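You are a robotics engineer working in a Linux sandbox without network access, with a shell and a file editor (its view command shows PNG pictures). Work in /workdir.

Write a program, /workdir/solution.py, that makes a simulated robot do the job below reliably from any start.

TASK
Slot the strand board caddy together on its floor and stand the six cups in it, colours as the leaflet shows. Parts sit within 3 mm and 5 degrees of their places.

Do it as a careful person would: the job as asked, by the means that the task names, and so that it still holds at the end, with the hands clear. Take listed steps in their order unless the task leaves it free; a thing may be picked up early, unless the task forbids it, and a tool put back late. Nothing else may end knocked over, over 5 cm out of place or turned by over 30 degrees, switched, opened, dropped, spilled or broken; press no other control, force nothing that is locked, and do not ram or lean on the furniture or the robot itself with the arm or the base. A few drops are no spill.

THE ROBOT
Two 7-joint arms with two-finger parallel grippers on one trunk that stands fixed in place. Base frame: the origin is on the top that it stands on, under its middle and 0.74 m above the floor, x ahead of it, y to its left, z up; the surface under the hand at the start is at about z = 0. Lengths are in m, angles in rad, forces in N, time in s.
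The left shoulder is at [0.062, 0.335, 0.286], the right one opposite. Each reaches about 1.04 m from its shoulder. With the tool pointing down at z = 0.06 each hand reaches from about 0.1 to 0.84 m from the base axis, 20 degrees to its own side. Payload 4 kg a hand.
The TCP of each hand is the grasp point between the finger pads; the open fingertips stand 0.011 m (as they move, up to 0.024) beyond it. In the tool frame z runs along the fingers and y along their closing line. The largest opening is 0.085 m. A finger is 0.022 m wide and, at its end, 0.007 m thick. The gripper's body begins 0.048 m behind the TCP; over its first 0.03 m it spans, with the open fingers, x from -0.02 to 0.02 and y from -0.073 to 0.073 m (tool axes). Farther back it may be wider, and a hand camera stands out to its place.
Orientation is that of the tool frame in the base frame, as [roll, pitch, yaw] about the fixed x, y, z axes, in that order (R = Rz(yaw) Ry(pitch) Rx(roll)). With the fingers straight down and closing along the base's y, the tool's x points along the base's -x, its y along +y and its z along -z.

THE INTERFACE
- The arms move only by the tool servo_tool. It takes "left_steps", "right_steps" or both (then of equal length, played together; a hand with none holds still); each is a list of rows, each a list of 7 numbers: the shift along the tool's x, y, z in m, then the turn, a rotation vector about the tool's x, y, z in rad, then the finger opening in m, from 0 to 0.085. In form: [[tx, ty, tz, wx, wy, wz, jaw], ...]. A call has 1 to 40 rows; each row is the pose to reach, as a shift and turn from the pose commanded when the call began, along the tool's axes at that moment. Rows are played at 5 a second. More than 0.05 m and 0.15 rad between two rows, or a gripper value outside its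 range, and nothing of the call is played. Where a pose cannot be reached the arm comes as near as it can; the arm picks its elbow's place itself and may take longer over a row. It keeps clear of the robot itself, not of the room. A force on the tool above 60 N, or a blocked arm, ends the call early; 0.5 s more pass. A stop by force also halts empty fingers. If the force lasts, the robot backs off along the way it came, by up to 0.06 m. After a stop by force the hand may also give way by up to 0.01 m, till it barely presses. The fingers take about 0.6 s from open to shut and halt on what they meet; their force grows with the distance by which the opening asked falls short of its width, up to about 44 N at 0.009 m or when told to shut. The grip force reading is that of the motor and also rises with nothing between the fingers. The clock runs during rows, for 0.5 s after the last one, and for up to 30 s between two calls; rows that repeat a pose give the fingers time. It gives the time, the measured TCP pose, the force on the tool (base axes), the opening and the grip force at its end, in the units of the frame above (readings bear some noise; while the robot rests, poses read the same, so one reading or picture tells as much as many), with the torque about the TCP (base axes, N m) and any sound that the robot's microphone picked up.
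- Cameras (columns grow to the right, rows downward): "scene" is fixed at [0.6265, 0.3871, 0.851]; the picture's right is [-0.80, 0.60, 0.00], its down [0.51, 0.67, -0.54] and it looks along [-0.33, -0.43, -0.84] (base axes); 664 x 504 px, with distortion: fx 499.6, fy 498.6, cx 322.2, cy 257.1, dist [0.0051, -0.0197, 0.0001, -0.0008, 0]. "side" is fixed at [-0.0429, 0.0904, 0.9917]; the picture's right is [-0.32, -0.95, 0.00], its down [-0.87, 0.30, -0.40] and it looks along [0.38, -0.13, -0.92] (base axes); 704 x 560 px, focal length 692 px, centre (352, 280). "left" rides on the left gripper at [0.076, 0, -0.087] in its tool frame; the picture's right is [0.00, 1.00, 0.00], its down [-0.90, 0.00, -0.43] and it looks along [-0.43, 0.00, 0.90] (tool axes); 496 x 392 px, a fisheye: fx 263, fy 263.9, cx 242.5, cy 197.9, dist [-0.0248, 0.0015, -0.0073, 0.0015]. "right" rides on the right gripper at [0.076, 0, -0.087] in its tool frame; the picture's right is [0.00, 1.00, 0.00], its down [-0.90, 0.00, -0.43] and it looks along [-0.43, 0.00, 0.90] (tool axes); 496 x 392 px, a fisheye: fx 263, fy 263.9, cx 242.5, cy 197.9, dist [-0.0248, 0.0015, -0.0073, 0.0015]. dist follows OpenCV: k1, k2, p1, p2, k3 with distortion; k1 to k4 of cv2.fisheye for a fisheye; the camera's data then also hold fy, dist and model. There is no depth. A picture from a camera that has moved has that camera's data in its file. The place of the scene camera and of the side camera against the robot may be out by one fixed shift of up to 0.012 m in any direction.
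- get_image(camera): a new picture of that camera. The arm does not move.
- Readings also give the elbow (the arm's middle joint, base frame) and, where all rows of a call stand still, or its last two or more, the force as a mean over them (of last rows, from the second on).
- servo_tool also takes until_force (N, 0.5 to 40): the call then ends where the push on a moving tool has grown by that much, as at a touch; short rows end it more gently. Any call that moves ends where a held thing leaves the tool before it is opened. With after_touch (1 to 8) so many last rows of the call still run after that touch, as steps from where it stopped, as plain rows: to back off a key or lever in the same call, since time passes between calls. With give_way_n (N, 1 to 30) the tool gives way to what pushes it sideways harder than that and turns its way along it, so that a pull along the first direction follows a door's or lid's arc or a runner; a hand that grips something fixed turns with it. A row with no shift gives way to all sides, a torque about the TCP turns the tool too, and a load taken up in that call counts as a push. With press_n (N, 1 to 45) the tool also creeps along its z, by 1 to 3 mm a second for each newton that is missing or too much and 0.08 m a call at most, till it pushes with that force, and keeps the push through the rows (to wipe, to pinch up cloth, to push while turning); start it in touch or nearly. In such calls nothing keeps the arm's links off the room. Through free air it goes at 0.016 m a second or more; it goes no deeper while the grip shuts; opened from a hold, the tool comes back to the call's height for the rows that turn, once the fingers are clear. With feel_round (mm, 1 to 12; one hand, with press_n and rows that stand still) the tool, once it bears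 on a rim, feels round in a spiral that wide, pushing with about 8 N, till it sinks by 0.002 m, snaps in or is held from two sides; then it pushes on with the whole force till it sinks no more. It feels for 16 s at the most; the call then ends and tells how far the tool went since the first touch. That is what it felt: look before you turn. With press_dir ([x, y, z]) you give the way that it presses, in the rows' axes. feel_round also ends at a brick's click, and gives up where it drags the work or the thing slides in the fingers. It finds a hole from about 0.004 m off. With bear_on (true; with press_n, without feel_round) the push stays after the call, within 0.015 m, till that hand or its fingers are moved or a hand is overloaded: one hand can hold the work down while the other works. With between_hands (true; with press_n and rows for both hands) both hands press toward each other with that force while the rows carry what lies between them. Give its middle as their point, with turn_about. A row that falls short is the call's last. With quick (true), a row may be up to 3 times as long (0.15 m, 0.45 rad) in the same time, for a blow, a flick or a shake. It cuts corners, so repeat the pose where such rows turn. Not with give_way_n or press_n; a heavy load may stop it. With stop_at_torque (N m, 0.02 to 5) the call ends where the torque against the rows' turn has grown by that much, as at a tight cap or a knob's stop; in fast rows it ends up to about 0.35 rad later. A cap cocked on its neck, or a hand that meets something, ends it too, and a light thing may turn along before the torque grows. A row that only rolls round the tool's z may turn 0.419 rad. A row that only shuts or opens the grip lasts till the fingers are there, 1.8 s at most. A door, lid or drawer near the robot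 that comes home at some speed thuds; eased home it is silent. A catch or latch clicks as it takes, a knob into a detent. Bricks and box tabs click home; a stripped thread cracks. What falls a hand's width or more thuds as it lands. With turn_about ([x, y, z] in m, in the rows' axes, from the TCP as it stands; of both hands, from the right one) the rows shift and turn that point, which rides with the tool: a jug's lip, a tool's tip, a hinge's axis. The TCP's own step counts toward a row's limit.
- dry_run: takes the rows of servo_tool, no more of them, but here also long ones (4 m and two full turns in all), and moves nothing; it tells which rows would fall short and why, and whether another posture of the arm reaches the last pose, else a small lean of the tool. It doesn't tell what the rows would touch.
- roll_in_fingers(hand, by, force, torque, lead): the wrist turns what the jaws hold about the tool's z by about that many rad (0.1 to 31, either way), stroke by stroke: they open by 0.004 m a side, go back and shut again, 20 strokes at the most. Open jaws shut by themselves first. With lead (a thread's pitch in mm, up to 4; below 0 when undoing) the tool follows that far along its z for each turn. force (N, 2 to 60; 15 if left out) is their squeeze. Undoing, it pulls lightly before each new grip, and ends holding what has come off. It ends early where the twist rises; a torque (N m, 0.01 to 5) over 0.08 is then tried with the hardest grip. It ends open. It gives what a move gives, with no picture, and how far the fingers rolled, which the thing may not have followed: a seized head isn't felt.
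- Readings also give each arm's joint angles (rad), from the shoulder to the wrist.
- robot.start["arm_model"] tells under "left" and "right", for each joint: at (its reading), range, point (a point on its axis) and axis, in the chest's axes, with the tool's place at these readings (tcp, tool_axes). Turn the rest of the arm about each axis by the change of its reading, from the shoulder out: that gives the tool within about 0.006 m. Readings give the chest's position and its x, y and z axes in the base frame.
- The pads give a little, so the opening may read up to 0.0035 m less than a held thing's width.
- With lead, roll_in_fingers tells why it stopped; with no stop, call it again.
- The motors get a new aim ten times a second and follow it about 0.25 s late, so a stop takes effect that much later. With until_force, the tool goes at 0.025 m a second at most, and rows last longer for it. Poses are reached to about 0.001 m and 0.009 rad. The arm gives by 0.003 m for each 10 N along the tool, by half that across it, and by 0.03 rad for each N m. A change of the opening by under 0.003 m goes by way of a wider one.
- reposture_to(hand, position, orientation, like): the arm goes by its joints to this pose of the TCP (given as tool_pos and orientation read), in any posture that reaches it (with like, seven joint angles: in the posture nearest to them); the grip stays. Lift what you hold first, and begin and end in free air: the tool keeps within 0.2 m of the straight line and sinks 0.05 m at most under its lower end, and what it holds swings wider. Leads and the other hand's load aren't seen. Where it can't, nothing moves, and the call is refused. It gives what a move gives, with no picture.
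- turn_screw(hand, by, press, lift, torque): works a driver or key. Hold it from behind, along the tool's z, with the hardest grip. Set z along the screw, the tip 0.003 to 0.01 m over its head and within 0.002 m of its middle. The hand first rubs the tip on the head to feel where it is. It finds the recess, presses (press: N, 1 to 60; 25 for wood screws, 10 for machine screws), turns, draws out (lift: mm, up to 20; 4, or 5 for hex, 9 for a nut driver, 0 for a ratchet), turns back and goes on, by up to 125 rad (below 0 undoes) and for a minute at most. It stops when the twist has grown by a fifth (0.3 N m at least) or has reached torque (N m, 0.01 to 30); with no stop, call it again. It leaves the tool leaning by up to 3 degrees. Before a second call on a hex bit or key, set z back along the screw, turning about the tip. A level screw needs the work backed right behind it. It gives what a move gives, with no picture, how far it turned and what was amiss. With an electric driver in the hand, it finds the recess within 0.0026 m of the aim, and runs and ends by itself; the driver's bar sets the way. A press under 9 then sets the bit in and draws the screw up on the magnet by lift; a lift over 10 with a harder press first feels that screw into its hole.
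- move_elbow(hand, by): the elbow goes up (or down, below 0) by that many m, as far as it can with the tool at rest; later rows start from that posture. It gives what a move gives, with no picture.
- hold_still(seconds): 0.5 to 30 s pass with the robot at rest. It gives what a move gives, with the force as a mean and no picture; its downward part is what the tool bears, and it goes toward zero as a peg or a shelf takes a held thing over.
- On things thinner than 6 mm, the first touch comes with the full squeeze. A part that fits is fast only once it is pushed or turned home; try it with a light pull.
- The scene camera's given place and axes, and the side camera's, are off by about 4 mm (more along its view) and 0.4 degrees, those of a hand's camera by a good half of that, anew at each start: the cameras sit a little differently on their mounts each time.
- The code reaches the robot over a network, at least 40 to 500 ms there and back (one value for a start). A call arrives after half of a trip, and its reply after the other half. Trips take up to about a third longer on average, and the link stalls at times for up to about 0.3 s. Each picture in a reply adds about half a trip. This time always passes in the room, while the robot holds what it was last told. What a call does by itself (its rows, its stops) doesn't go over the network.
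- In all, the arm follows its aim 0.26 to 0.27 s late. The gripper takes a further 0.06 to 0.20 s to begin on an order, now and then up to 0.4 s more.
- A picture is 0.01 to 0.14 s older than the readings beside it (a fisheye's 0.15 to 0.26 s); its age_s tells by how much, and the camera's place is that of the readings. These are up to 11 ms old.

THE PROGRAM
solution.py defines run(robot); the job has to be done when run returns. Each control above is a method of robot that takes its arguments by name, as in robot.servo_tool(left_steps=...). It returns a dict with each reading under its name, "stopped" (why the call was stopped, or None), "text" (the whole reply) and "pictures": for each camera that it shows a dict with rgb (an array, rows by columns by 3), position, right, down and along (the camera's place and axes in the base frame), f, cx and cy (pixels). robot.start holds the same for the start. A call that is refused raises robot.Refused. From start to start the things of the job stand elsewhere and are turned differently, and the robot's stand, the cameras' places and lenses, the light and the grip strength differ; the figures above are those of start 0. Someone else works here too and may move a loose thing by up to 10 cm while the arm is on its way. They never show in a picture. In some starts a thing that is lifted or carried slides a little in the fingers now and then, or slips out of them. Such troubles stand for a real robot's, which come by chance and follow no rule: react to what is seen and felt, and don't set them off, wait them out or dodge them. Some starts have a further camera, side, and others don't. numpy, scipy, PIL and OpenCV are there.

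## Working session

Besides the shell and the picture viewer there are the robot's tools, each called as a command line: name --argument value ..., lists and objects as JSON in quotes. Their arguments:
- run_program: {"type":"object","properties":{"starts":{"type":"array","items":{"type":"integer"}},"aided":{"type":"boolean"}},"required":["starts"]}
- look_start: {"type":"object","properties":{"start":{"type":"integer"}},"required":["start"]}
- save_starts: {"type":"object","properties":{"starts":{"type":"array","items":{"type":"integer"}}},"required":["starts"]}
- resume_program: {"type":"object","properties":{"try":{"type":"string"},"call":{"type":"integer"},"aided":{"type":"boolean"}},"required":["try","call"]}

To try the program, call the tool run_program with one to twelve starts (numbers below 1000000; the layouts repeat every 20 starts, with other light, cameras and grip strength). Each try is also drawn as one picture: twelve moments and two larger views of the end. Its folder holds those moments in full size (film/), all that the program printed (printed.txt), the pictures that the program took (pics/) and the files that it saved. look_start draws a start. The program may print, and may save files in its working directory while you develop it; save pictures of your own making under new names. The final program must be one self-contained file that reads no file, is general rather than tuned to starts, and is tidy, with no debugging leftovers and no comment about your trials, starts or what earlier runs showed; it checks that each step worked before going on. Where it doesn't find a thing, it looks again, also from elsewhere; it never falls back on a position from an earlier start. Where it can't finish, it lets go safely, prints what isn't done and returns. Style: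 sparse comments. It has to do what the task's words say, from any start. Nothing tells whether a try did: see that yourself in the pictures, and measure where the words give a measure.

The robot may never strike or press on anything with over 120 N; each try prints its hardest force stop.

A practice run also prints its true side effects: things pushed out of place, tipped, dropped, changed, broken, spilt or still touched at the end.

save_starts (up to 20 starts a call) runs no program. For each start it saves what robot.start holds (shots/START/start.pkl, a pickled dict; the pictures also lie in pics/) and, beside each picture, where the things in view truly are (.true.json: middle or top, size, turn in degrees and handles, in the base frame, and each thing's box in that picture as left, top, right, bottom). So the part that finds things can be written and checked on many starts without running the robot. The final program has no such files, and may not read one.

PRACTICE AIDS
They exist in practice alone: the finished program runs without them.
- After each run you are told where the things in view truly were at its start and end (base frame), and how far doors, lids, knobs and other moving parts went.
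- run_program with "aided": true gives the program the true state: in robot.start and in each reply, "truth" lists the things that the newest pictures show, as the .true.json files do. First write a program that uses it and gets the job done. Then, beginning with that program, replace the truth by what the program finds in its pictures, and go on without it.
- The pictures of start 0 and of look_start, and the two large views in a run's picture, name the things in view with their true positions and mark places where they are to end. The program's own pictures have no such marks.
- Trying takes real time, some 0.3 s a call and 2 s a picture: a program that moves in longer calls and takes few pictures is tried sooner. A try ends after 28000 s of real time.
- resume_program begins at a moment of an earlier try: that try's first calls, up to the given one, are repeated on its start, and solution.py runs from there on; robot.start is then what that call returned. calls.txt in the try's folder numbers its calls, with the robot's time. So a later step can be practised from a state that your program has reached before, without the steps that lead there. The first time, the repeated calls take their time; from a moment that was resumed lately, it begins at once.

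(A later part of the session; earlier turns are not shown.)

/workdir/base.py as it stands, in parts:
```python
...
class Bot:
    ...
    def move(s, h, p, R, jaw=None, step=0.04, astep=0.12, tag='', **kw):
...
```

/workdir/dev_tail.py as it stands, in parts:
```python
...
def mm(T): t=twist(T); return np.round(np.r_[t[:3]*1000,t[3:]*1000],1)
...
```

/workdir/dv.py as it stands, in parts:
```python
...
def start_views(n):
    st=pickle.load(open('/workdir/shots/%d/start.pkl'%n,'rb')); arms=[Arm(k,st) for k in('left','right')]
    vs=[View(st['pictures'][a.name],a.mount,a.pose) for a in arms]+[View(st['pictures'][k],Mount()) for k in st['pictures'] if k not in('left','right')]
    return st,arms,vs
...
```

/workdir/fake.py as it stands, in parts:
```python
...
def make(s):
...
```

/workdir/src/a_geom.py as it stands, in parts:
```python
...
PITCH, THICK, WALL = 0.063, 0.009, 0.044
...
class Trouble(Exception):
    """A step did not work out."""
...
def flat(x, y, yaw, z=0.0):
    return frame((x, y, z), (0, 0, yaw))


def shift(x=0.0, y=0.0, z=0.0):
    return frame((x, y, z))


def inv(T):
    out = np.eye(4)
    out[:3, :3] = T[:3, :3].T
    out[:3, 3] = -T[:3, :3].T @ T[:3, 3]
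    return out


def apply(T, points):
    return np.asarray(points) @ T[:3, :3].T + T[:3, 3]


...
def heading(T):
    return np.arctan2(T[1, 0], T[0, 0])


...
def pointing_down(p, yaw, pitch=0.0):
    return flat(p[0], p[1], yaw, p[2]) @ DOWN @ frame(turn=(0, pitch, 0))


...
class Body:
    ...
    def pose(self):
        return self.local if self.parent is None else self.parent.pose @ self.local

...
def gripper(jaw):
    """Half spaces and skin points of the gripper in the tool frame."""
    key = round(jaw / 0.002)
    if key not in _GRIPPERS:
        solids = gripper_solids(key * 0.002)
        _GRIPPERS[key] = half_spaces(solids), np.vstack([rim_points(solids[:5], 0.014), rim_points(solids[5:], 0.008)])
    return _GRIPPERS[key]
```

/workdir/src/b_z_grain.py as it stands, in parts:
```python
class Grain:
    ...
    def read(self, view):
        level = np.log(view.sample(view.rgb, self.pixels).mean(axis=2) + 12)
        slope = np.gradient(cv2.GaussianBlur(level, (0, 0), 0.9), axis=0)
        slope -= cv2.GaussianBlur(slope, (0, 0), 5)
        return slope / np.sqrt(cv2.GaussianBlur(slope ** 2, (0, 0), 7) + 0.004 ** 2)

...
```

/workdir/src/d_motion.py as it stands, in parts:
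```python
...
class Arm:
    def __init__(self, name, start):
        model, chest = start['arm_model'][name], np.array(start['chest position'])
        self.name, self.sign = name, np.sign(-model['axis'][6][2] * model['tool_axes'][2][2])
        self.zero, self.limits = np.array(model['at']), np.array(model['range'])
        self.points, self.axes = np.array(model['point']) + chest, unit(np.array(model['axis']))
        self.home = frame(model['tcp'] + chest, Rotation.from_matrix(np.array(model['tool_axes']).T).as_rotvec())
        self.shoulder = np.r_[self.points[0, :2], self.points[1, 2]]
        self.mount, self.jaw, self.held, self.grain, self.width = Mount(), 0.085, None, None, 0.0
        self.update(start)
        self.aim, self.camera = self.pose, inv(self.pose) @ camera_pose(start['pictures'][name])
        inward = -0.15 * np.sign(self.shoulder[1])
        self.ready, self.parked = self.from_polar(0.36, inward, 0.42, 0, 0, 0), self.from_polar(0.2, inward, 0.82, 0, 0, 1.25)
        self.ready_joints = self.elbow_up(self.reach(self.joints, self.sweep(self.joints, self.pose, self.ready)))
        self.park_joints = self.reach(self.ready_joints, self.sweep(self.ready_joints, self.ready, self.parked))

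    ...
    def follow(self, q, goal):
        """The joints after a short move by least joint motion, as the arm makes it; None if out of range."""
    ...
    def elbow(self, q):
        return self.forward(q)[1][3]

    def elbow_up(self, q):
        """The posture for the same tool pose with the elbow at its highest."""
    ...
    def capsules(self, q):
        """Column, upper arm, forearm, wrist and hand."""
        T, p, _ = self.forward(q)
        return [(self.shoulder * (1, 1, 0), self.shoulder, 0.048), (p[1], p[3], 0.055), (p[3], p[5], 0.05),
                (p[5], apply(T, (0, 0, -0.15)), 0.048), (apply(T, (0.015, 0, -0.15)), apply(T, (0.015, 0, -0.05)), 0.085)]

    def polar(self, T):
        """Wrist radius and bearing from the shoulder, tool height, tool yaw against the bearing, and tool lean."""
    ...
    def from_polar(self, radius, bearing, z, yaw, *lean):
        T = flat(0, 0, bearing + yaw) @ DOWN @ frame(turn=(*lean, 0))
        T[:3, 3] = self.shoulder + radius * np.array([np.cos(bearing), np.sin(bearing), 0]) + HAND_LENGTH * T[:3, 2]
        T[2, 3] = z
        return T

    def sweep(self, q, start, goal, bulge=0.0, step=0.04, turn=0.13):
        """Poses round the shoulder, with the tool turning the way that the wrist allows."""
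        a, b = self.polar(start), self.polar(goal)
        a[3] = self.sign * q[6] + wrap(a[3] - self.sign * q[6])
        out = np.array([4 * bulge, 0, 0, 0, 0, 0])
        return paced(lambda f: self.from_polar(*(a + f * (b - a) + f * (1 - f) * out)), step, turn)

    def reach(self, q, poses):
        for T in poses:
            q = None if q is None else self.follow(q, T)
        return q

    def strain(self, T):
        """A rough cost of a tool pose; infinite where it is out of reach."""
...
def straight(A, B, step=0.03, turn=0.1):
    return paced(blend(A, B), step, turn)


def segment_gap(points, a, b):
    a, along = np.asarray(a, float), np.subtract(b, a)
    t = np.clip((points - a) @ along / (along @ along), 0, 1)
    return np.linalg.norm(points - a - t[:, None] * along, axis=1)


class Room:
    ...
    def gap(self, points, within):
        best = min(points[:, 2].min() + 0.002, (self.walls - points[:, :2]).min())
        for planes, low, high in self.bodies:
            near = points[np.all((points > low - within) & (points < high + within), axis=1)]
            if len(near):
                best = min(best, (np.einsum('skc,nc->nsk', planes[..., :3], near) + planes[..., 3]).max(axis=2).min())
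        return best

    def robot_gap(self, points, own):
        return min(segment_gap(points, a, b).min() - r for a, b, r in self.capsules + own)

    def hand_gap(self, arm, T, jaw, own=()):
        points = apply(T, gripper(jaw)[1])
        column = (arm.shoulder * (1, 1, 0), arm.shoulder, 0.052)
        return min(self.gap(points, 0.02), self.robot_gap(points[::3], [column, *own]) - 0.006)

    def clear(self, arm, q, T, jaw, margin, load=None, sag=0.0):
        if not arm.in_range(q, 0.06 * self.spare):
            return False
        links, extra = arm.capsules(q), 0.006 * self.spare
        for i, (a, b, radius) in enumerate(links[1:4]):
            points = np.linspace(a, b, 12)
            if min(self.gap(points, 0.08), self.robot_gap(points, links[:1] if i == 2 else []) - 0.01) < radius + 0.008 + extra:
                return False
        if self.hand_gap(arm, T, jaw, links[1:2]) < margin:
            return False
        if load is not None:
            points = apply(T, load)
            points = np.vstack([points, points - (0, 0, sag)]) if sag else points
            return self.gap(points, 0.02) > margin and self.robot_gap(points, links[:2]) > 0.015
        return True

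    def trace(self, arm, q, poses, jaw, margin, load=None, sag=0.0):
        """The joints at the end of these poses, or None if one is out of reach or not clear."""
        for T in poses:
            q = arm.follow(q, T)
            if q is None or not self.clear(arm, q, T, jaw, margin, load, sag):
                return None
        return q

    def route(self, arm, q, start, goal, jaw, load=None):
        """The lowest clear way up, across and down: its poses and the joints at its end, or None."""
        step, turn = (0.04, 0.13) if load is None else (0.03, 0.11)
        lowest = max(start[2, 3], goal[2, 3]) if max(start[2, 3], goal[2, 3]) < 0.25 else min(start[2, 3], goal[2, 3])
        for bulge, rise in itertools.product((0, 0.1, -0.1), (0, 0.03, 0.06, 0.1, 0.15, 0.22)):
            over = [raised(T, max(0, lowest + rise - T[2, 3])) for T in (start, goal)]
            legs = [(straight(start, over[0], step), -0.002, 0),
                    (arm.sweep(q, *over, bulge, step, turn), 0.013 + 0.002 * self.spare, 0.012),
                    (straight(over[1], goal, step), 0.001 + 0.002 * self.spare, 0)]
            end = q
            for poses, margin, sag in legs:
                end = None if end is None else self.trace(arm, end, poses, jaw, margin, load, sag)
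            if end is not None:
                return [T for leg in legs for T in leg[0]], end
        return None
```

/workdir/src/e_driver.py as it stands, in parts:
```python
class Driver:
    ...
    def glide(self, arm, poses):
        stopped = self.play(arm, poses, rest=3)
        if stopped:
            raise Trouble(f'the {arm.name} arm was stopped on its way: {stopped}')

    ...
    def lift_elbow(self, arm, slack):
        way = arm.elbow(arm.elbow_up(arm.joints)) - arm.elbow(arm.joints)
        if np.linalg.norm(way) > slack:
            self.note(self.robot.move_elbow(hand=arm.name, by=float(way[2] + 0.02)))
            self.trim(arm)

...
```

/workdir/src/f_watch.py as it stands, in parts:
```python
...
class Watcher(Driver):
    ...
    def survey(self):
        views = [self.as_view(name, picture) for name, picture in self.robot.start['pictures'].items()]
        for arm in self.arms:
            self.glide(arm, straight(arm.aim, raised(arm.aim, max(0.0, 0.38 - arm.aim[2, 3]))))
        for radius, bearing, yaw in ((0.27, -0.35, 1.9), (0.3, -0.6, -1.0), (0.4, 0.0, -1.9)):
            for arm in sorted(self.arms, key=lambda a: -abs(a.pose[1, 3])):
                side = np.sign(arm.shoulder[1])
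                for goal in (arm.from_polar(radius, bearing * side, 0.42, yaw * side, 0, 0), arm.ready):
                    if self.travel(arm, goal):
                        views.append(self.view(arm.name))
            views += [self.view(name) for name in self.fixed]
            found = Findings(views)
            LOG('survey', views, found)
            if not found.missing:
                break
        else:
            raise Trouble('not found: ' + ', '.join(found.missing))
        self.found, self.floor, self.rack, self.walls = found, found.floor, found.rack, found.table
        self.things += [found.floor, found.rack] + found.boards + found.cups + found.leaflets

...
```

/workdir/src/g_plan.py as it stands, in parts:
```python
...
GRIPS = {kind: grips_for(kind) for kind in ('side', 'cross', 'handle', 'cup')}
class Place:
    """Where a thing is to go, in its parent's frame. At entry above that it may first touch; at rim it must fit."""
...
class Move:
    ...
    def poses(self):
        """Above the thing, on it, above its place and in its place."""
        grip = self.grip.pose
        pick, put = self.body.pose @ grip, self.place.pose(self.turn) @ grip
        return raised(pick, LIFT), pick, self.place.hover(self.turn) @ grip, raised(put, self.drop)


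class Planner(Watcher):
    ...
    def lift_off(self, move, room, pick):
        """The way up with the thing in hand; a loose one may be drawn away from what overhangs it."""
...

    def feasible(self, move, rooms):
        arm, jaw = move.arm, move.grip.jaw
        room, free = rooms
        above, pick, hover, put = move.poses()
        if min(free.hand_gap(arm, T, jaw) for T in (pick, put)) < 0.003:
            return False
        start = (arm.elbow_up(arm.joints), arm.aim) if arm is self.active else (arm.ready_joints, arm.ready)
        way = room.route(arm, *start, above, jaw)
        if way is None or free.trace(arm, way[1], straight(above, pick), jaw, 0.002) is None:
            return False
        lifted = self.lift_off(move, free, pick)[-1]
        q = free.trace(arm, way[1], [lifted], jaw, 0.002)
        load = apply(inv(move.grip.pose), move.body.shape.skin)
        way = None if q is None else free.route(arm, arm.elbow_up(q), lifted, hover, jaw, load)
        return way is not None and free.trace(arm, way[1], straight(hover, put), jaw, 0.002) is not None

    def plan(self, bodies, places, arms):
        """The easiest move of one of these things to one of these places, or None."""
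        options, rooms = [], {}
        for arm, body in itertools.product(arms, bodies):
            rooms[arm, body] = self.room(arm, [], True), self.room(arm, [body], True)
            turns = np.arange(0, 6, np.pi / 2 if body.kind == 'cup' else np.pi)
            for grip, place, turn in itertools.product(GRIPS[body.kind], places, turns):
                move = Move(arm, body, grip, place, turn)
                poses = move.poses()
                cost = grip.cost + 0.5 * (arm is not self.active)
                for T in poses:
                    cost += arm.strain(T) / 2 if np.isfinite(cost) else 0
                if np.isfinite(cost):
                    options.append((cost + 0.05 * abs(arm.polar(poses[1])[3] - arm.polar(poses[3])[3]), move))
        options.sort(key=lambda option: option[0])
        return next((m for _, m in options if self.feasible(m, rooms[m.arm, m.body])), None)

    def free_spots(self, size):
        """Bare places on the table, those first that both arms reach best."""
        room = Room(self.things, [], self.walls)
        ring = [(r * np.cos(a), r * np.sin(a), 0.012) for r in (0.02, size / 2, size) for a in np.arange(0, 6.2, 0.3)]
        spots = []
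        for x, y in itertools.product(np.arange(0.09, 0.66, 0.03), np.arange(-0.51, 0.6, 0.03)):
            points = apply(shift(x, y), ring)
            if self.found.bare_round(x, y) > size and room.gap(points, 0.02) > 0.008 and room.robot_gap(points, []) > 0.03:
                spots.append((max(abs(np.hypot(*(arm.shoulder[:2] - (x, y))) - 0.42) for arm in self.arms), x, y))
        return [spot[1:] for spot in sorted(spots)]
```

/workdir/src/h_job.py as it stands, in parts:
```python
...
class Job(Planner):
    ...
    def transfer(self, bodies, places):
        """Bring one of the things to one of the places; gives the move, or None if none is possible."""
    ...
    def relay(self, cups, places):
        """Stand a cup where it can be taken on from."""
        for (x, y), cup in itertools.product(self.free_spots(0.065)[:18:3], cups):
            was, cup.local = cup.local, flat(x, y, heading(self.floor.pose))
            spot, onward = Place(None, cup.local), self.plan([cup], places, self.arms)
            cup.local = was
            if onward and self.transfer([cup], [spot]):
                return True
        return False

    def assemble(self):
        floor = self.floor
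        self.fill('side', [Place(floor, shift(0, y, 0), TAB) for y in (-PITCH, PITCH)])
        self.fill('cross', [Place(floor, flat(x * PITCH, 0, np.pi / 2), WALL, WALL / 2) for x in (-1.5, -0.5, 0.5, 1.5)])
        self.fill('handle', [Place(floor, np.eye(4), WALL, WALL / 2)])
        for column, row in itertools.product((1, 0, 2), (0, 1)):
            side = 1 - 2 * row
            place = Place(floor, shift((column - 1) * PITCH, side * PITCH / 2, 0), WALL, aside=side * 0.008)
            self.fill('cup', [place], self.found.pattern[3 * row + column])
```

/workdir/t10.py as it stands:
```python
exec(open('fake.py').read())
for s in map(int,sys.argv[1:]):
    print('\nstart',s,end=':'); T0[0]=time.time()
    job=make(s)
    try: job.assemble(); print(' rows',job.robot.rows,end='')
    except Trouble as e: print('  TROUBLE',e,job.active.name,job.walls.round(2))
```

View /workdir/shots/12/pics/000_scene.png

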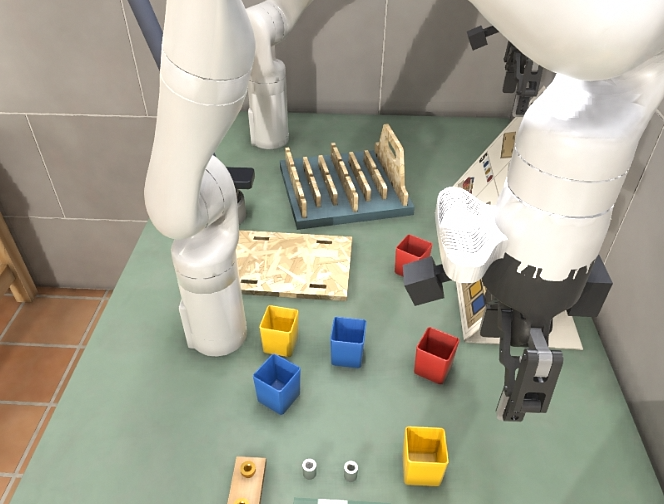

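```bash
cd /workdir && export OMP_NUM_THREADS=1 OPENBLAS_NUM_THREADS=1; cat > t25.py <<'E'
exec(open('fake.py').read())
job=make(12)
fl=job.floor
for b,T in zip(job.found.boards,[shift(0,-PITCH),flat(-1.5*PITCH,0,np.pi/2),flat(-.5*PITCH,0,np.pi/2),shift(0,PITCH),flat(.5*PITCH,0,np.pi/2),flat(1.5*PITCH,0,np.pi/2),np.eye(4)]): b.parent,b.local=fl,T
cup=job.found.cups[0]
for column,row in ((2,0),):
    side=1-2*row; place=Place(fl,shift((column-1)*PITCH,side*PITCH/2,0),WALL,aside=side*0.008)
    for arm in job.arms[:1]:
        room=job.room(arm,[cup],True)
        for grip,turn in itertools.product(GRIPS['cup'],np.arange(0,6,np.pi/2)):
            if not np.allclose(np.cos(heading(grip.pose))**2,1) or grip.pose[1,3]<0: continue
            m=Move(arm,cup,grip,place,turn); _,_,hover,put=m.poses()
            if np.isfinite(arm.strain(hover)+arm.strain(put)) and room.hand_gap(arm,put,grip.jaw)>0.003:
                q=arm.reach(arm.ready_joints,arm.sweep(arm.ready_joints,arm.ready,hover))
                print(mm(grip.pose),round(turn,1),'polar',arm.polar(hover).round(2),'gap %.3f %.3f'%(room.hand_gap(arm,put,grip.jaw),room.hand_gap(arm,hover,grip.jaw)))
                if q is None: print('  no q'); continue
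                for qq in (q,arm.elbow_up(q)):
                    links=arm.capsules(qq)
                    print('   ',qq.round(2),[[round(segment_gap(np.linspace(a,b,12),c,d).min()-r-r2,3) for c,d,r2 in room.capsules[:5]] for a,b,r in links[1:4]])
E
timeout 500 python t25.py | sed 's/np.float64//g; s/[()]//g'; cat o1.txt | cut -c1-240
```

```text
[   0.     0.    60.8 3141.6    0.     0. ] 1.6 polar [ 0.52 -1.51  0.15 -0.1  -0.    0.  ] gap 0.006 -0.002
    [ 1.3   0.67 -0.34  1.48  0.24  1.03 -0.1 ] [[0.199, 0.199, 0.21, 0.429, 0.323], [0.166, 0.18, 0.215, 0.127, 0.053], [0.166, 0.241, 0.343, 0.052, 0.05]]
    [ 1.54  0.64  0.06  1.49 -0.04  1.01  0.14] [[0.156, 0.139, 0.162, 0.427, 0.311], [0.137, 0.137, 0.167, 0.127, 0.053], [0.166, 0.241, 0.343, 0.052, 0.05]]
[   0.    24.7   65.2 3102.8    0.     0. ] 1.6 polar [ 0.52 -1.44  0.15 -0.17 -0.04  0.  ] gap 0.004 -0.001
    [ 1.24  0.67 -0.34  1.46  0.2   1.05  0.  ] [[0.21, 0.216, 0.223, 0.434, 0.331], [0.192, 0.204, 0.228, 0.138, 0.066], [0.186, 0.268, 0.358, 0.061, 0.058]]
    [ 1.48  0.64  0.07  1.47 -0.09  1.04  0.23] [[0.169, 0.155, 0.174, 0.427, 0.313], [0.161, 0.157, 0.179, 0.138, 0.066], [0.186, 0.268, 0.358, 0.061, 0.058]]
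[  -0.    24.7   65.2    0.  3141.   -60.9] 4.7 polar [ 0.52 -1.58  0.15 -0.03  0.04 -0.  ] gap 0.004 -0.003
    [ 1.37  0.66 -0.35  1.49  0.29  1.04 -0.19] [[0.188, 0.182, 0.195, 0.428, 0.318], [0.142, 0.154, 0.2, 0.129, 0.048], [0.149, 0.213, 0.324, 0.05, 0.047]]
    [1.61 0.63 0.06 1.5  0.   1.01 0.04] [[0.142, 0.124, 0.15, 0.431, 0.313], [0.114, 0.115, 0.155, 0.129, 0.048], [0.149, 0.213, 0.324, 0.05, 0.047]]
[   0.     0.    67.8 3141.6    0.     0. ] 1.6 polar [ 0.52 -1.51  0.15 -0.1  -0.    0.  ] gap 0.006 -0.002
    [ 1.3   0.66 -0.34  1.47  0.24  1.05 -0.09] [[0.201, 0.199, 0.208, 0.432, 0.325], [0.167, 0.179, 0.213, 0.133, 0.053], [0.167, 0.239, 0.337, 0.053, 0.05]]
    [ 1.54  0.63  0.06  1.49 -0.04  1.03  0.14] [[0.157, 0.14, 0.161, 0.431, 0.314], [0.138, 0.137, 0.166, 0.133, 0.053], [0.167, 0.239, 0.337, 0.053, 0.05]]
[   0.    25.    72.2 3102.8    0.     0. ] 1.6 polar [ 0.52 -1.44  0.16 -0.17 -0.04  0.  ] gap 0.004 -0.001
    [ 1.24  0.67 -0.34  1.45  0.19  1.07  0.  ] [[0.211, 0.216, 0.222, 0.437, 0.333], [0.193, 0.203, 0.227, 0.143, 0.067], [0.188, 0.266, 0.352, 0.062, 0.058]]
    [ 1.48  0.63  0.07  1.46 -0.09  1.06  0.23] [[0.17, 0.156, 0.173, 0.43, 0.316], [0.161, 0.157, 0.178, 0.143, 0.067], [0.188, 0.266, 0.352, 0.062, 0.058]]
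[  -0.    25.    72.2    0.  3141.   -60.9] 4.7 polar [ 0.52 -1.58  0.16 -0.03  0.04 -0.  ] gap 0.004 -0.003
    [ 1.37  0.65 -0.35  1.48  0.29  1.06 -0.19] [[0.19, 0.182, 0.194, 0.431, 0.321], [0.142, 0.153, 0.199, 0.135, 0.049], [0.15, 0.21, 0.318, 0.051, 0.048]]
    [1.61 0.62 0.06 1.49 0.01 1.03 0.04] [[0.144, 0.126, 0.149, 0.434, 0.316], [0.115, 0.115, 0.154, 0.135, 0.049], [0.15, 0.21, 0.318, 0.051, 0.048]]

start 7:^ Lsi(3) Lsi(1) Lcr(2) Lcr(1) Lha(2) Lcr(1) Lcr(1) Lha(1) Rye(6) Rye(2) Rblp(2)
```

```bash
cd /workdir && pkill -f t10.py; python - <<'E'
s=open('src/d_motion.py').read()
s=s.replace('''    def hand_gap(self, arm, T, jaw, own=()):
        points = apply(T, gripper(jaw)[1])
        column = (arm.shoulder * (1, 1, 0), arm.shoulder, 0.052)
        return min(self.gap(points, 0.02), self.robot_gap(points[::3], [column, *own]) - 0.006)
''','''    def hand_clear(self, arm, T, jaw, margin, own=()):
        points = apply(T, gripper(jaw)[1])
        column = (arm.shoulder * (1, 1, 0), arm.shoulder, 0.052)
        return self.gap(points, 0.02) > margin and self.robot_gap(points[::3], [column, *own]) > 0.004 + 0.002 * self.spare
''')
s=s.replace("        if self.hand_gap(arm, T, jaw, links[1:2]) < margin:","        if not self.hand_clear(arm, T, jaw, margin, links[1:2]):")
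s=s.replace('''        lowest = max(start[2, 3]''','''        end = arm.reach(q, arm.sweep(q, start, goal, 0, 0.08, 0.3))
        if end is not None and not self.clear(arm, end, goal, jaw, 0.001, load):
            return None
        lowest = max(start[2, 3]''')
open('src/d_motion.py','w').write(s)
s=open('src/g_plan.py').read()
old=s[s.index("    def feasible("):s.index("    def plan(")]
new='''    def feasible(self, move, rooms, known):
        arm, jaw = move.arm, move.grip.jaw
        room, free = rooms
        above, pick, hover, put = move.poses()
        if not all(free.hand_clear(arm, T, jaw, 0.003) for T in (pick, put)):
            return False
        for upper, lower, there in ((hover, put, free), (above, pick, room)):
            key = arm, move.body, jaw, tuple(lower.round(4).ravel())
            if key not in known:
                start = (arm.elbow_up(arm.joints), arm.aim) if arm is self.active else (arm.ready_joints, arm.ready)
                way = there.route(arm, *start, upper, jaw)
                known[key] = way[1] if way and free.trace(arm, way[1], straight(upper, lower), jaw, 0.002) is not None else None
            if known[key] is None:
                return False
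        lifted = self.lift_off(move, free, pick)[-1]
        q = free.trace(arm, known[key], [lifted], jaw, 0.002)
        load = apply(inv(move.grip.pose), move.body.shape.skin)
        way = None if q is None else free.route(arm, arm.elbow_up(q), lifted, hover, jaw, load)
        return way is not None and free.trace(arm, way[1], straight(hover, put), jaw, 0.002) is not None

'''
s=s.replace(old,new)
s=s.replace("options, rooms = [], {}","options, rooms, known = [], {}, {}").replace("rooms[m.arm, m.body]))","rooms[m.arm, m.body], known))")
open('src/g_plan.py','w').write(s)
s=open('src/h_job.py').read()
s=s.replace("aside=side * 0.008","aside=side * 0.005")
open('src/h_job.py','w').write(s)
E
export OMP_NUM_THREADS=1 OPENBLAS_NUM_THREADS=1; (timeout 400 python t10.py 7 8 9 10 11 > o1.txt 2>&1 & timeout 400 python t10.py 12 4 13 14 15 > o2.txt 2>&1; wait); cut -c1-260 o1.txt o2.txt
```

```text
start 7:^ Lsi(5) Lsi(1) Lcr(3) Lcr(2) Lha(2) Lcr(1) Lcr(1) Lha(1) Rye(6) Rye(2) Rblp(3) Lrep/0.5(15) Lrep/0.5(6)^^ Rblp/0.5(3)^ rows 2663
start 8:^^^ Rsi(3) Rsi/0.2(1) Rcr(1) Rcr/0.2(2)^^ Lha/0.4(4) Lcr(2) Lcr(2) Lha/0.2(1) Lye(4) Lye(3) Lblp(5) Rrep(9) Rrep(3) Rblp(4) rows 2662
start 9:^^ Rsi(22) Rsi/0.2(1) Rcr(1) Rcr(1) Rha/0.2(1) Rcr/0.2(1)^^ Lcr(2)^ Rha(1) Rye(3) Rye(2) Rblp(3) Rrep(3) Lrep(3) Lblp(2) rows 2726
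start 10:^ Rsi(19) Rsi(1) Rcr(1) Rcr(1) Rha(1) Rcr(1) Rcr(1) Rha(1) Rye(2)^ Rye(2) Rblp(3) Rrep(3)^ Lrep(4) Lblp/0.2(2) rows 2627
start 11:^^^ Rsi(22) Rsi(1) Rcr(1) Rcr(1) Rha/0.2(1)^ Rcr/0.2(1) Rcr/0.2(1) Rha(1) Rye(3) Rye(2) Rblp(3) Rrep(4) Rrep(2) Rblp/0.2(2) rows 2425

start 12: Lsi(3)^ Lsi/0.2(2) Lcr(2)^ Lcr/0.2(1) Lha(2) Lcr(1) Lcr(1) Lha(1) Lyep/0.2(11)^ Lye(3)^^ Rye/0.2(4)^ Rblp/0.5(9) Rrep(3) Rre(24) Lrep/0.5(13) Rbl/0.4(10) Rblp/0.2(2) rows 3083
start 4:^ Lsi(3)^ Lsi(1) Lcr(1) Lcr(1)^ Lha(1) Lcr(1) Lcr(1) Lha(1) Lye(2) Lyep/0.5(18) Lye(2) Lblp/0.5(9)
```

```bash
cd /workdir && export OMP_NUM_THREADS=1 OPENBLAS_NUM_THREADS=1; cat > t25.py <<'E'
exec(open('fake.py').read())
import cProfile,pstats,signal
job=make(int(sys.argv[1]))
print(mm(job.floor.pose),mm(job.rack.pose),[ (c.colour,mm(c.pose)[:2]) for c in job.things if c.kind=='cup'],job.walls)
_f=Job.feasible; st={}
def feas(s,m,r,k):
    t=time.time(); ok=_f(s,m,r,k); e=st.setdefault((m.arm.name,str(m.body),tuple(mm(m.body.pose)[:2]),tuple(mm(m.place.local)[:2])),[0,0]); e[0]+=1; e[1]+=time.time()-t
    return ok
Job.feasible=feas
def h(*a): raise Trouble('timeout')
signal.signal(signal.SIGALRM,h); signal.alarm(150)
try: job.assemble()
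except Trouble as e: print(e)
for k,v in st.items():
    if v[1]>2: print(str(k).replace('np.float64',''),v)
E
timeout 300 python t25.py 4 | cut -c1-300
```

```text
^[  339.   -183.     12.     -0.     -0.  -1797.7] [  346.7   124.4     0.      0.      0.  -1274.1] [('red', array([ 288., -530.])), ('red', array([ 581., -464.])), ('yellow', array([  93., -188.])), ('yellow', array([ 161., -392.])), ('blue', array([ 480., -375.])), ('blue', array([ 323., -429.]))
 Lsi(1797882772)^ Lsi(1) Lcr(2) Lcr(2)^ Lha(2) Lcr(1) Lcr(1) Lha(1) Lye(2) Lyep/0.5(16) Lye(1) Lblp/0.5(7)timeout
('left', 'yellow cup', ((161.0), (-392.0)), ((0.0), (-31.5))) [208, 9.66840410232544]
('left', 'yellow cup', ((161.0), (-392.0)), ((150.0), (0.0))) [63, 2.9736247062683105]
('right', 'blue cup', ((480.0), (-375.0)), ((-63.0), (31.5))) [220, 2.4898030757904053]
('right', 'blue cup', ((323.0), (-429.0)), ((-63.0), (31.5))) [202, 2.4844260215759277]
('right', 'red cup', ((581.0), (-464.0)), ((-63.0), (-31.5))) [514, 5.463510036468506]
('right', 'red cup', ((288.0), (-530.0)), ((-63.0), (-31.5))) [390, 5.2262866497039795]
('right', 'red cup', ((288.0), (-530.0)), ((150.0), (0.0))) [321, 13.488911151885986]
('right', 'red cup', ((581.0), (-464.0)), ((150.0), (0.0))) [416, 13.62048053741455]
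('right', 'red cup', ((288.0), (-530.0)), ((150.0), (30.0))) [321, 13.585500955581665]
('right', 'red cup', ((581.0), (-464.0)), ((150.0), (30.0))) [416, 13.659637928009033]
('right', 'red cup', ((288.0), (-530.0)), ((150.0), (60.0))) [333, 17.968730926513672]
('right', 'red cup', ((581.0), (-464.0)), ((150.0), (60.0))) [228, 9.602163553237915]
```

View /workdir/shots/4/pics/000_scene.png

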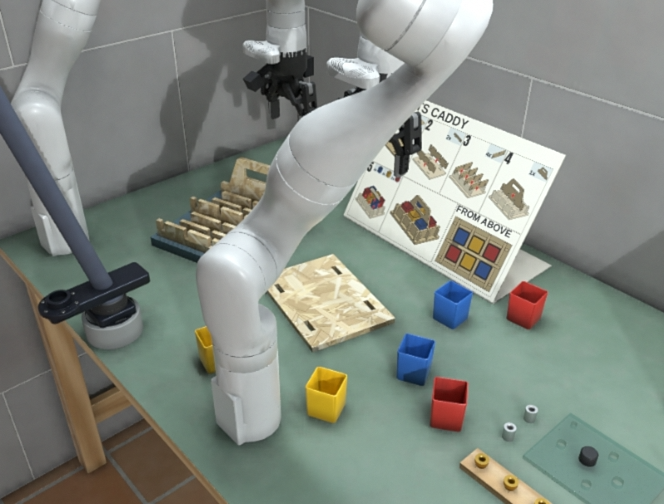

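```bash
cd /workdir && export OMP_NUM_THREADS=1 OPENBLAS_NUM_THREADS=1; cat > t25.py <<'E'
exec(open('fake.py').read())
job=make(4)
fl=job.floor
for b,T in zip(job.found.boards,[shift(0,-PITCH),flat(-1.5*PITCH,0,np.pi/2),flat(-.5*PITCH,0,np.pi/2),shift(0,PITCH),flat(.5*PITCH,0,np.pi/2),flat(1.5*PITCH,0,np.pi/2),np.eye(4)]): b.parent,b.local=fl,T
print([(round(x,2),round(y,2)) for x,y in np.array(job.free_spots(0.065)).tolist()])
arm=job.arms[1]; room=job.room(arm,[],True)
for p in ((0.15,0.0),(0.15,-0.06),(0.2,-0.05)):
  for yaw in (0,1.5,-1.5):
    T=pointing_down((*p,0.09),yaw)
    q=arm.reach(arm.ready_joints,arm.sweep(arm.ready_joints,arm.ready,T))
    if q is None: print(p,yaw,'no q');continue
    links=arm.capsules(q)
    print(p,yaw,q.round(2),room.clear(arm,q,T,0.066,0.002),room.route(arm,arm.ready_joints,arm.ready,T,0.066) is not None,[min((round(float(segment_gap(np.linspace(a,b,12),c,d).min()-r-r2),3),i) for i,(c,d,r2) in enumerate(room.capsules)) for a,b,r in links[1:4]])
E
timeout 300 python t25.py 4 | cut -c1-1200
```

```text
^[(0.15, 0.0), (0.18, -0.03), (0.15, -0.03), (0.15, 0.03), (0.18, -0.06), (0.15, -0.06), (0.15, 0.06), (0.18, -0.09), (0.51, -0.03), (0.15, -0.09), (0.12, -0.09), (0.12, 0.09), (0.18, -0.12), (0.12, 0.12), (0.09, 0.12), (0.12, 0.15), (0.24, 0.3), (0.09, 0.15), (0.12, 0.18), (0.24, 0.33), (0.21, 0.3), (0.09, 0.18), (0.21, 0.33), (0.27, 0.33), (0.3, 0.33), (0.6, 0.12), (0.21, 0.36), (0.24, 0.36), (0.33, 0.33), (0.27, 0.36), (0.6, 0.15), (0.63, 0.12), (0.3, 0.36), (0.33, 0.36), (0.6, 0.18), (0.63, 0.15), (0.66, 0.12), (0.36, 0.36), (0.39, 0.36), (0.42, 0.36), (0.45, 0.36), (0.48, 0.36), (0.54, 0.33), (0.51, 0.36), (0.57, 0.33), (0.54, 0.36), (0.15, -0.51), (0.18, -0.51), (0.57, 0.36), (0.6, 0.36), (0.45, -0.48), (0.48, -0.48), (0.42, -0.51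), (0.45, -0.51), (0.48, -0.51)]
(0.15, 0.0) 0 no q
(0.15, 0.0) 1.5 no q
(0.15, 0.0) -1.5 no q
(0.15, -0.06) 0 no q
(0.15, -0.06) 1.5 no q
(0.15, -0.06) -1.5 no q
(0.2, -0.05) 0 no q
(0.2, -0.05) 1.5 no q
(0.2, -0.05) -1.5 no q
```

```bash
cd /workdir && export OMP_NUM_THREADS=1 OPENBLAS_NUM_THREADS=1; cat > t25.py <<'E'
exec(open('fake.py').read())
st=_pk.load(open('shots/4/start.pkl','rb'))
for name in ('left','right'):
    arm=Arm(name,st); print(arm.limits.T.round(2),arm.ready_joints.round(2),arm.park_joints.round(2))
q=arm.ready_joints
for T in arm.sweep(q,arm.ready,pointing_down((0.15,0,0.09),0)):
    q=arm.follow(q,T)
    if q is None: break
    print(q.round(2),arm.elbow(q).round(2))
E
timeout 300 python t25.py 4 | cut -c1-200
```

```text
[[-3.05 -2.2  -3.05  0.03 -3.05 -2.04 -3.05]
 [ 3.05  2.2   3.05  2.53  3.05  2.04  3.05]] [ 0.22  0.11  0.09  1.38 -0.01  1.65  0.02] [ 0.24 -0.08  0.08  0.91  0.02  1.06 -0.01]
[[-3.05 -2.2  -3.05  0.03 -3.05 -2.04 -3.05]
 [ 3.05  2.2   3.05  2.53  3.05  2.04  3.05]] [ 2.84 -0.11  2.7   1.39  0.05  1.65  0.01] [ 2.74  0.1   2.81  0.92 -0.25  1.08  0.16]
[ 2.86 -0.11  2.69  1.43  0.05  1.62 -0.03] [ 0.1  -0.32  0.7 ]
```

```bash
cd /workdir && export OMP_NUM_THREADS=1 OPENBLAS_NUM_THREADS=1; cat > t25.py <<'E'
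exec(open('fake.py').read())
for s in range(20):
  st=_pk.load(open('shots/%d/start.pkl'%s,'rb')); o=''
  for name in ('left','right'):
    arm=Arm(name,st); o+=' %s %s -> %s |'%(arm.pose[:3,3].round(2),arm.joints.round(1),arm.ready_joints[:3].round(1))
  print(s,o.replace('  ',' '))
E
timeout 300 python t25.py 4 | cut -c1-220
```

```text
0  [0.37 0.09 0.34] [ 0.4 0.2 -0.3 1.5 0.1 1.4 2.4] -> [0.2 0.1 0.1] | [ 0.5 -0.32 0.26] [-0.7 0.7 -1.4 1.6 0.7 1.5 2.4] -> [0.2 0.1 0.1] |
1  [0.43 0.17 0.27] [-0.1 0.3 -0.7 1.7 0.2 1.2 2.5] -> [0.3 0.1 0.2] | [ 0.42 -0.18 0.33] [-0.2 0.3 -0.8 1.5 0.2 1.4 2.5] -> [0.2 0.1 0.1] |
2  [0.54 0.09 0.29] [ 0.2 0.6 -0.5 1.2 0.3 1.5 2.5] -> [0.2 0.1 0.1] | [ 0.48 -0.33 0.31] [-0.8 0.6 -1.3 1.5 0.6 1.5 2.6] -> [0.2 0.1 0.1] |
3  [0.54 0.02 0.3 ] [ 0.5 0.7 -0.3 0.9 0.2 1.5 2.5] -> [0.4 0.1 0.2] | [ 0.37 -0.51 0.32] [-0.  0.1 0.6 1.7 -0.1 1.3 -2.5] -> [0.3 0.1 0.1] |
4  [0.46 0.06 0.26] [ 0.4 0.5 -0.4 1.4 0.2 1.3 2.4] -> [0.2 0.1 0.1] | [ 0.35 -0.29 0.34] [ 2. -0.6 1.2 1.8 0.5 1.6 2.3] -> [ 2.8 -0.1 2.7] |
5  [0.42 0.2 0.31] [-0.1 0.2 -0.5 1.6 0.1 1.3 2.7] -> [0.3 0.1 0.1] | [ 0.42 -0.18 0.32] [-0.2 0.3 -0.8 1.6 0.2 1.4 2.5] -> [0.3 0.1 0.2] |
6  [0.54 0.05 0.34] [ 0.4 0.6 -0.3 0.9 0.2 1.7 2.5] -> [0.3 0.1 0.2] | [ 0.49 -0.46 0.34] [ 0.4 0.5 1.1 1.4 -0.4 1.5 -2.4] -> [0.3 0.1 0.2] |
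7  [0.54 0.  0.29] [ 0.5 0.7 -0.3 0.9 0.2 1.5 2.4] -> [0.3 0.1 0.2] | [ 0.42 -0.46 0.32] [ 0.4 0.2 1.  1.6 -0.2 1.4 -2.6] -> [0.2 0.1 0.1] |
8  [0.44 0.14 0.27] [-0.1 0.4 -0.8 1.6 0.3 1.3 2.4] -> [0.2 0.1 0.1] | [ 0.43 -0.16 0.26] [-0.1 0.4 -0.7 1.7 0.3 1.2 2.4] -> [0.2 0.1 0.1] |
9  [0.43 0.16 0.25] [-0.1 0.4 -0.7 1.7 0.3 1.2 2.5] -> [0.2 0.1 0.1] | [ 0.44 -0.15 0.32] [-0.  0.3 -0.7 1.5 0.2 1.4 2.5] -> [0.2 0.1 0.1] |
10  [0.44 0.13 0.27] [ 0.  0.4 -0.6 1.6 0.2 1.2 2.4] -> [0.3 0.1 0.2] | [ 0.41 -0.2  0.34] [-0.5 0.4 -1.3 1.6 0.4 1.5 2.4] -> [0.2 0.1 0.1] |
11  [0.5 0.22 0.24] [-0.2 0.5 -0.7 1.6 0.3 1.2 2.6] -> [0.2 0.1 0.1] | [ 0.43 -0.16 0.32] [-0.1 0.3 -0.8 1.5 0.2 1.4 2.5] -> [0.2 0.1 0.1] |
12  [ 0.54 -0.03 0.29] [ 0.6 0.8 -0.2 0.8 0.1 1.6 2.5] -> [0.3 0.1 0.2] | [ 0.41 -0.62 0.31] [-0.5 0.4 0.2 1.4 -0.1 1.4 -2.4] -> [0.2 0.1 0.1] |
13  [0.44 0.15 0.32] [-0.1 0.4 -0.7 1.5 0.2 1.4 2.5] -> [0.3 0.1 0.2] | [ 0.53 -0.24 0.28] [-0.3 0.6 -0.9 1.4 0.5 1.4 2.6] -> [0.2 0.1 0.1] |
14  [0.39 0.43 0.34] [ 0.1 0.1 0.4 1.7 -0.  1.4 -2.8] -> [0.3 0.1 0.2] | [0.38 0.03 0.25] [ 0.8 0.4 0.  1.5 -0.  1.2 2.3] -> [0.3 0.1 0.2] |
15  [0.45 0.11 0.27] [ 0.1 0.4 -0.6 1.5 0.2 1.3 2.4] -> [0.2 0.1 0.1] | [ 0.48 -0.25 0.32] [-0.6 0.6 -1.3 1.5 0.6 1.5 2.4] -> [0.3 0.1 0.2] |
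16  [0.45 0.1 0.26] [ 0.2 0.4 -0.5 1.5 0.2 1.2 2.4] -> [0.3 0.1 0.1] | [ 0.49 -0.24 0.27] [-0.4 0.5 -1.  1.5 0.5 1.3 2.5] -> [0.3 0.1 0.2] |
17  [0.47 0.27 0.28] [-0.1 0.3 -0.4 1.6 0.1 1.2 2.9] -> [0.2 0.1 0.1] | [ 0.43 -0.16 0.33] [-0.1 0.3 -0.8 1.5 0.2 1.4 2.5] -> [0.2 0.1 0.1] |
18  [ 0.37 -0.05 0.26] [ 0.9 0.5 0.1 1.4 -0.  1.3 2.3] -> [0.3 0.1 0.2] | [ 0.41 -0.46 0.3 ] [ 0.3 0.2 0.8 1.7 -0.1 1.3 -2.6] -> [0.3 0.1 0.2] |
19  [0.54 0.07 0.31] [ 0.2 0.6 -0.5 1.1 0.3 1.5 2.5] -> [0.3 0.1 0.1] | [ 0.47 -0.42 0.24] [ 0.5 0.5 1.1 1.7 -0.4 1.2 -2.5] -> [0.3 0.1 0.2] |
```

```bash
cd /workdir && python - <<'E'
s=open('src/d_motion.py').read()
s=s.replace('''        self.ready_joints = self.elbow_up(self.reach(self.joints, self.sweep(self.joints, self.pose, self.ready)))
''','''        self.tucked = self.from_polar(0.22, inward, 0.42, 0, 0, 0)
        self.ready_joints = self.elbow_up(self.reach(self.zero, self.sweep(self.zero, self.home, self.ready)))
''')
open('src/d_motion.py','w').write(s)
E
cat > t25.py <<'E'
exec(open('fake.py').read())
st=_pk.load(open('shots/4/start.pkl','rb'))
print(st['arm_model']['right']['at'])
arm=Arm('right',st)
q=arm.joints
for T in arm.sweep(q,arm.pose,arm.tucked):
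    q=arm.follow(q,T)
    if q is None: break
    print(q.round(2),arm.elbow(q).round(2))
q=arm.elbow_up(q); print(q.round(2),arm.elbow(q).round(2))
q=arm.reach(q,arm.sweep(q,arm.tucked,arm.ready));print(q.round(2),arm.elbow(q).round(2))
q=arm.elbow_up(q); print(q.round(2),arm.elbow(q).round(2))
E
OMP_NUM_THREADS=1 timeout 300 python t25.py 4 | cut -c1-200
```

```text
[1.9518, -0.56828, 1.16832, 1.81375, 0.51819, 1.57237, 2.29424]
[ 1.94 -0.55  1.17  1.81  0.51  1.57  2.26] [ 0.15 -0.53  0.65]
[ 1.9  -0.53  1.17  1.81  0.48  1.56  2.19] [ 0.14 -0.52  0.65]
[ 1.86 -0.49  1.16  1.81  0.45  1.54  2.11] [ 0.12 -0.51  0.66]
[ 1.81 -0.46  1.15  1.81  0.41  1.54  2.02] [ 0.11 -0.5   0.67]
[ 1.75 -0.42  1.13  1.8   0.38  1.53  1.93] [ 0.1  -0.49  0.67]
[ 1.69 -0.39  1.11  1.8   0.35  1.53  1.84] [ 0.09 -0.48  0.68]
[ 1.64 -0.37  1.08  1.8   0.32  1.53  1.75] [ 0.08 -0.48  0.68]
[ 1.58 -0.35  1.05  1.79  0.3   1.53  1.65] [ 0.07 -0.47  0.68]
[ 1.52 -0.33  1.01  1.79  0.28  1.53  1.55] [ 0.06 -0.46  0.69]
[ 1.47 -0.32  0.98  1.78  0.26  1.54  1.44] [ 0.05 -0.46  0.69]
[ 1.42 -0.31  0.94  1.78  0.25  1.55  1.33] [ 0.05 -0.45  0.69]
[ 1.37 -0.3   0.9   1.77  0.23  1.56  1.22] [ 0.04 -0.45  0.69]
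[ 1.32 -0.29  0.86  1.77  0.22  1.57  1.11] [ 0.04 -0.44  0.69]
[ 1.27 -0.29  0.83  1.76  0.21  1.58  0.99] [ 0.03 -0.44  0.69]
[ 1.23 -0.29  0.79  1.76  0.2   1.59  0.87] [ 0.03 -0.44  0.69]
[ 1.19 -0.28  0.76  1.75  0.19  1.6   0.75] [ 0.02 -0.44  0.69]
[ 1.15 -0.28  0.72  1.75  0.19  1.61  0.63] [ 0.02 -0.44  0.69]
[ 1.11 -0.28  0.69  1.74  0.18  1.62  0.51] [ 0.02 -0.43  0.69]
[ 1.08 -0.28  0.66  1.74  0.17  1.63  0.38] [ 0.01 -0.43  0.69]
[ 1.04 -0.28  0.62  1.73  0.16  1.64  0.26] [ 0.01 -0.43  0.69]
[ 1.01 -0.28  0.59  1.72  0.16  1.65  0.14] [ 0.   -0.43  0.69]
[ 0.97 -0.28  0.56  1.72  0.15  1.67  0.02] [ 0.   -0.43  0.69]
[ 0.94 -0.28  0.53  1.71  0.14  1.68 -0.1 ] [-0.   -0.43  0.69]
[ 0.91 -0.29  0.51  1.7   0.14  1.69 -0.2 ] [-0.01 -0.42  0.69]
[ 0.9  -0.29  0.5   1.7   0.14  1.69 -0.25] [-0.01 -0.42  0.69]
[ 0.04 -0.22 -0.07  1.69 -0.02  1.68  0.04] [-0.03 -0.34  0.7 ]
[ 0.07  0.11 -0.09  1.38  0.01  1.65 -0.01] [ 0.11 -0.33  0.7 ]
[ 0.3   0.11  0.18  1.38 -0.02  1.65  0.03] [ 0.11 -0.32  0.7 ]
```

```bash
cd /workdir && python - <<'E'
s=open('src/d_motion.py').read()
s=s.replace('''        self.ready_joints = self.elbow_up(self.reach(self.zero, self.sweep(self.zero, self.home, self.ready)))
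''','''        q = self.elbow_up(self.reach(self.joints, self.sweep(self.joints, self.pose, self.tucked)))
        self.ready_joints = self.elbow_up(self.reach(q, self.sweep(q, self.tucked, self.ready)))
''')
open('src/d_motion.py','w').write(s)
s=open('src/f_watch.py').read()
s=s.replace('''max(0.0, 0.38 - arm.aim[2, 3]))))
''','''max(0.0, 0.38 - arm.aim[2, 3]))))
            if arm.joints[1] < 0:  # A flipped shoulder rights itself with the hand drawn in.
                self.glide(arm, arm.sweep(arm.joints, arm.aim, arm.tucked))
                self.lift_elbow(arm, 0.015)
''')
open('src/f_watch.py','w').write(s)
s=open('src/g_plan.py').read()
s=s.replace('''        return [spot[1:] for spot in sorted(spots)]''','''        spread = []
        for _, x, y in sorted(spots):
            if all(np.hypot(x - u, y - v) > 0.055 for u, v in spread):
                spread.append((x, y))
        return spread''')
open('src/g_plan.py','w').write(s)
s=open('src/h_job.py').read()
old=s[s.index("        for (x, y), cup in itertools.product(self.free_spots"):s.index("    def assemble")]
s=s.replace(old,'''        cup = cups[0]
        for x, y in self.free_spots(0.065)[:10]:
            was, cup.local = cup.local, flat(x, y, heading(self.floor.pose))
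            spot, onward = Place(None, cup.local), self.plan([cup], places, self.arms)
            cup.local = was
            if onward and self.transfer(cups, [spot]):
                return True
        return False

''')
open('src/h_job.py','w').write(s)
E
export OMP_NUM_THREADS=1 OPENBLAS_NUM_THREADS=1; (timeout 570 python t10.py 4 13 14 15 16 > o1.txt 2>&1 & timeout 570 python t10.py 12 17 18 19 6 > o2.txt 2>&1; wait); cut -c1-260 o1.txt o2.txt
```

```text
start 4:^^ Lsi(4)^ Lsi(2) Lcr(3) Lcr(2)^ Lha(2) Lcr(2) Lcr(1) Lha(1) Lye(3) Lyep/0.5(19) Lye(2) Rblp(5) Rrep(3) Rrep(2) Rbl(11)^^ Lblp(3) rows 2884
start 13:^^ Rsi(18) Rsi(1) Rcr(1) Rcr(1) Lha(2)^ Lcr(1) Lcr(1)^ Lha(1) Rye(4)^ Rye(1) Rblp(2) Rrep(2) Rrep/0.5(6) Rblp(2) rows 2660
start 14:^ Lsi(18) Lsi(1) Lcr(2) Lcr(1) Lha(1) Lcr(1) Lcr(1)^ Lha(1)^ Lye(2) Lye(2) Lblp(2) Lrep(3)^ Rrep(6)^^ Rblp(3) rows 2691
start 15:^ Rsi(25) Rsi(1) Rcr(3) Rcr(2) Rha(2) Rcr(1) Rcr(1) Rha(1) Rye(3) Rye(2) Rblp(3) Rrep(3) Rrep(2)^ Lblp(7) rows 2653
start 16:^ Rsi(38) Rsi(3) Rcr(3) Rcr(2) Rha(2) Rcr(3) Rcr(2) Rha(2) Rye(7) Rye(6) Rblp(6)^ Rrep(6)^^^ Lrep(7)^ Lblp(3) rows 2568

start 12: Lsi(4)^ Lsi/0.2(2) Lcr(2)^ Lcr/0.2(1) Lha(1) Lcr(1) Lcr(1) Lha(1)^ Rye(21)^ Lye(5) Lyep/0.2(2)^^ Rblp/0.2(8) Rrep(3) Rre(12) Lrep/0.5(6) Rbl/0.4(7) Rblp/0.2(2) rows 3187
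start 17:^^ Lsi(18) Lsi/0.4(1)^ Lcr(1) Lcr/0.2(1) Lha/0.2(1)^ Lcr(1) Lcr(1) Lha/0.2(1) Lye(2) Lye(2) Rblp(4) Rrep(2)^ Lrep(3) Rblp(3) rows 2778
start 18:^^ Lsi(20)^^ Rsi(2) Rcr(2) Rcr(2) Rha(2) Rcr(1) Rcr(1) Rha(1) Rye(4)^ Rye(3) Rblp(3)^ Lrep(5) Rrep/0.5(6) Rblp/0.7(2)^ rows 2699
start 19:^ Rsi(24) Rsi/0.2(1) Rcr(2) Rcr(2)^ Rha(2) Rcr/0.2(1) Rcr/0.2(1) Rha(1) Rye(4)^ Rye(5) Rblp(5) Rrep(6)^^ Lrep(9) Lblp(6) rows 2606
start 6:^ Rsi(7)^  TROUBLE no arm can bring the side board to its place right [0.69 0.5 ]
```

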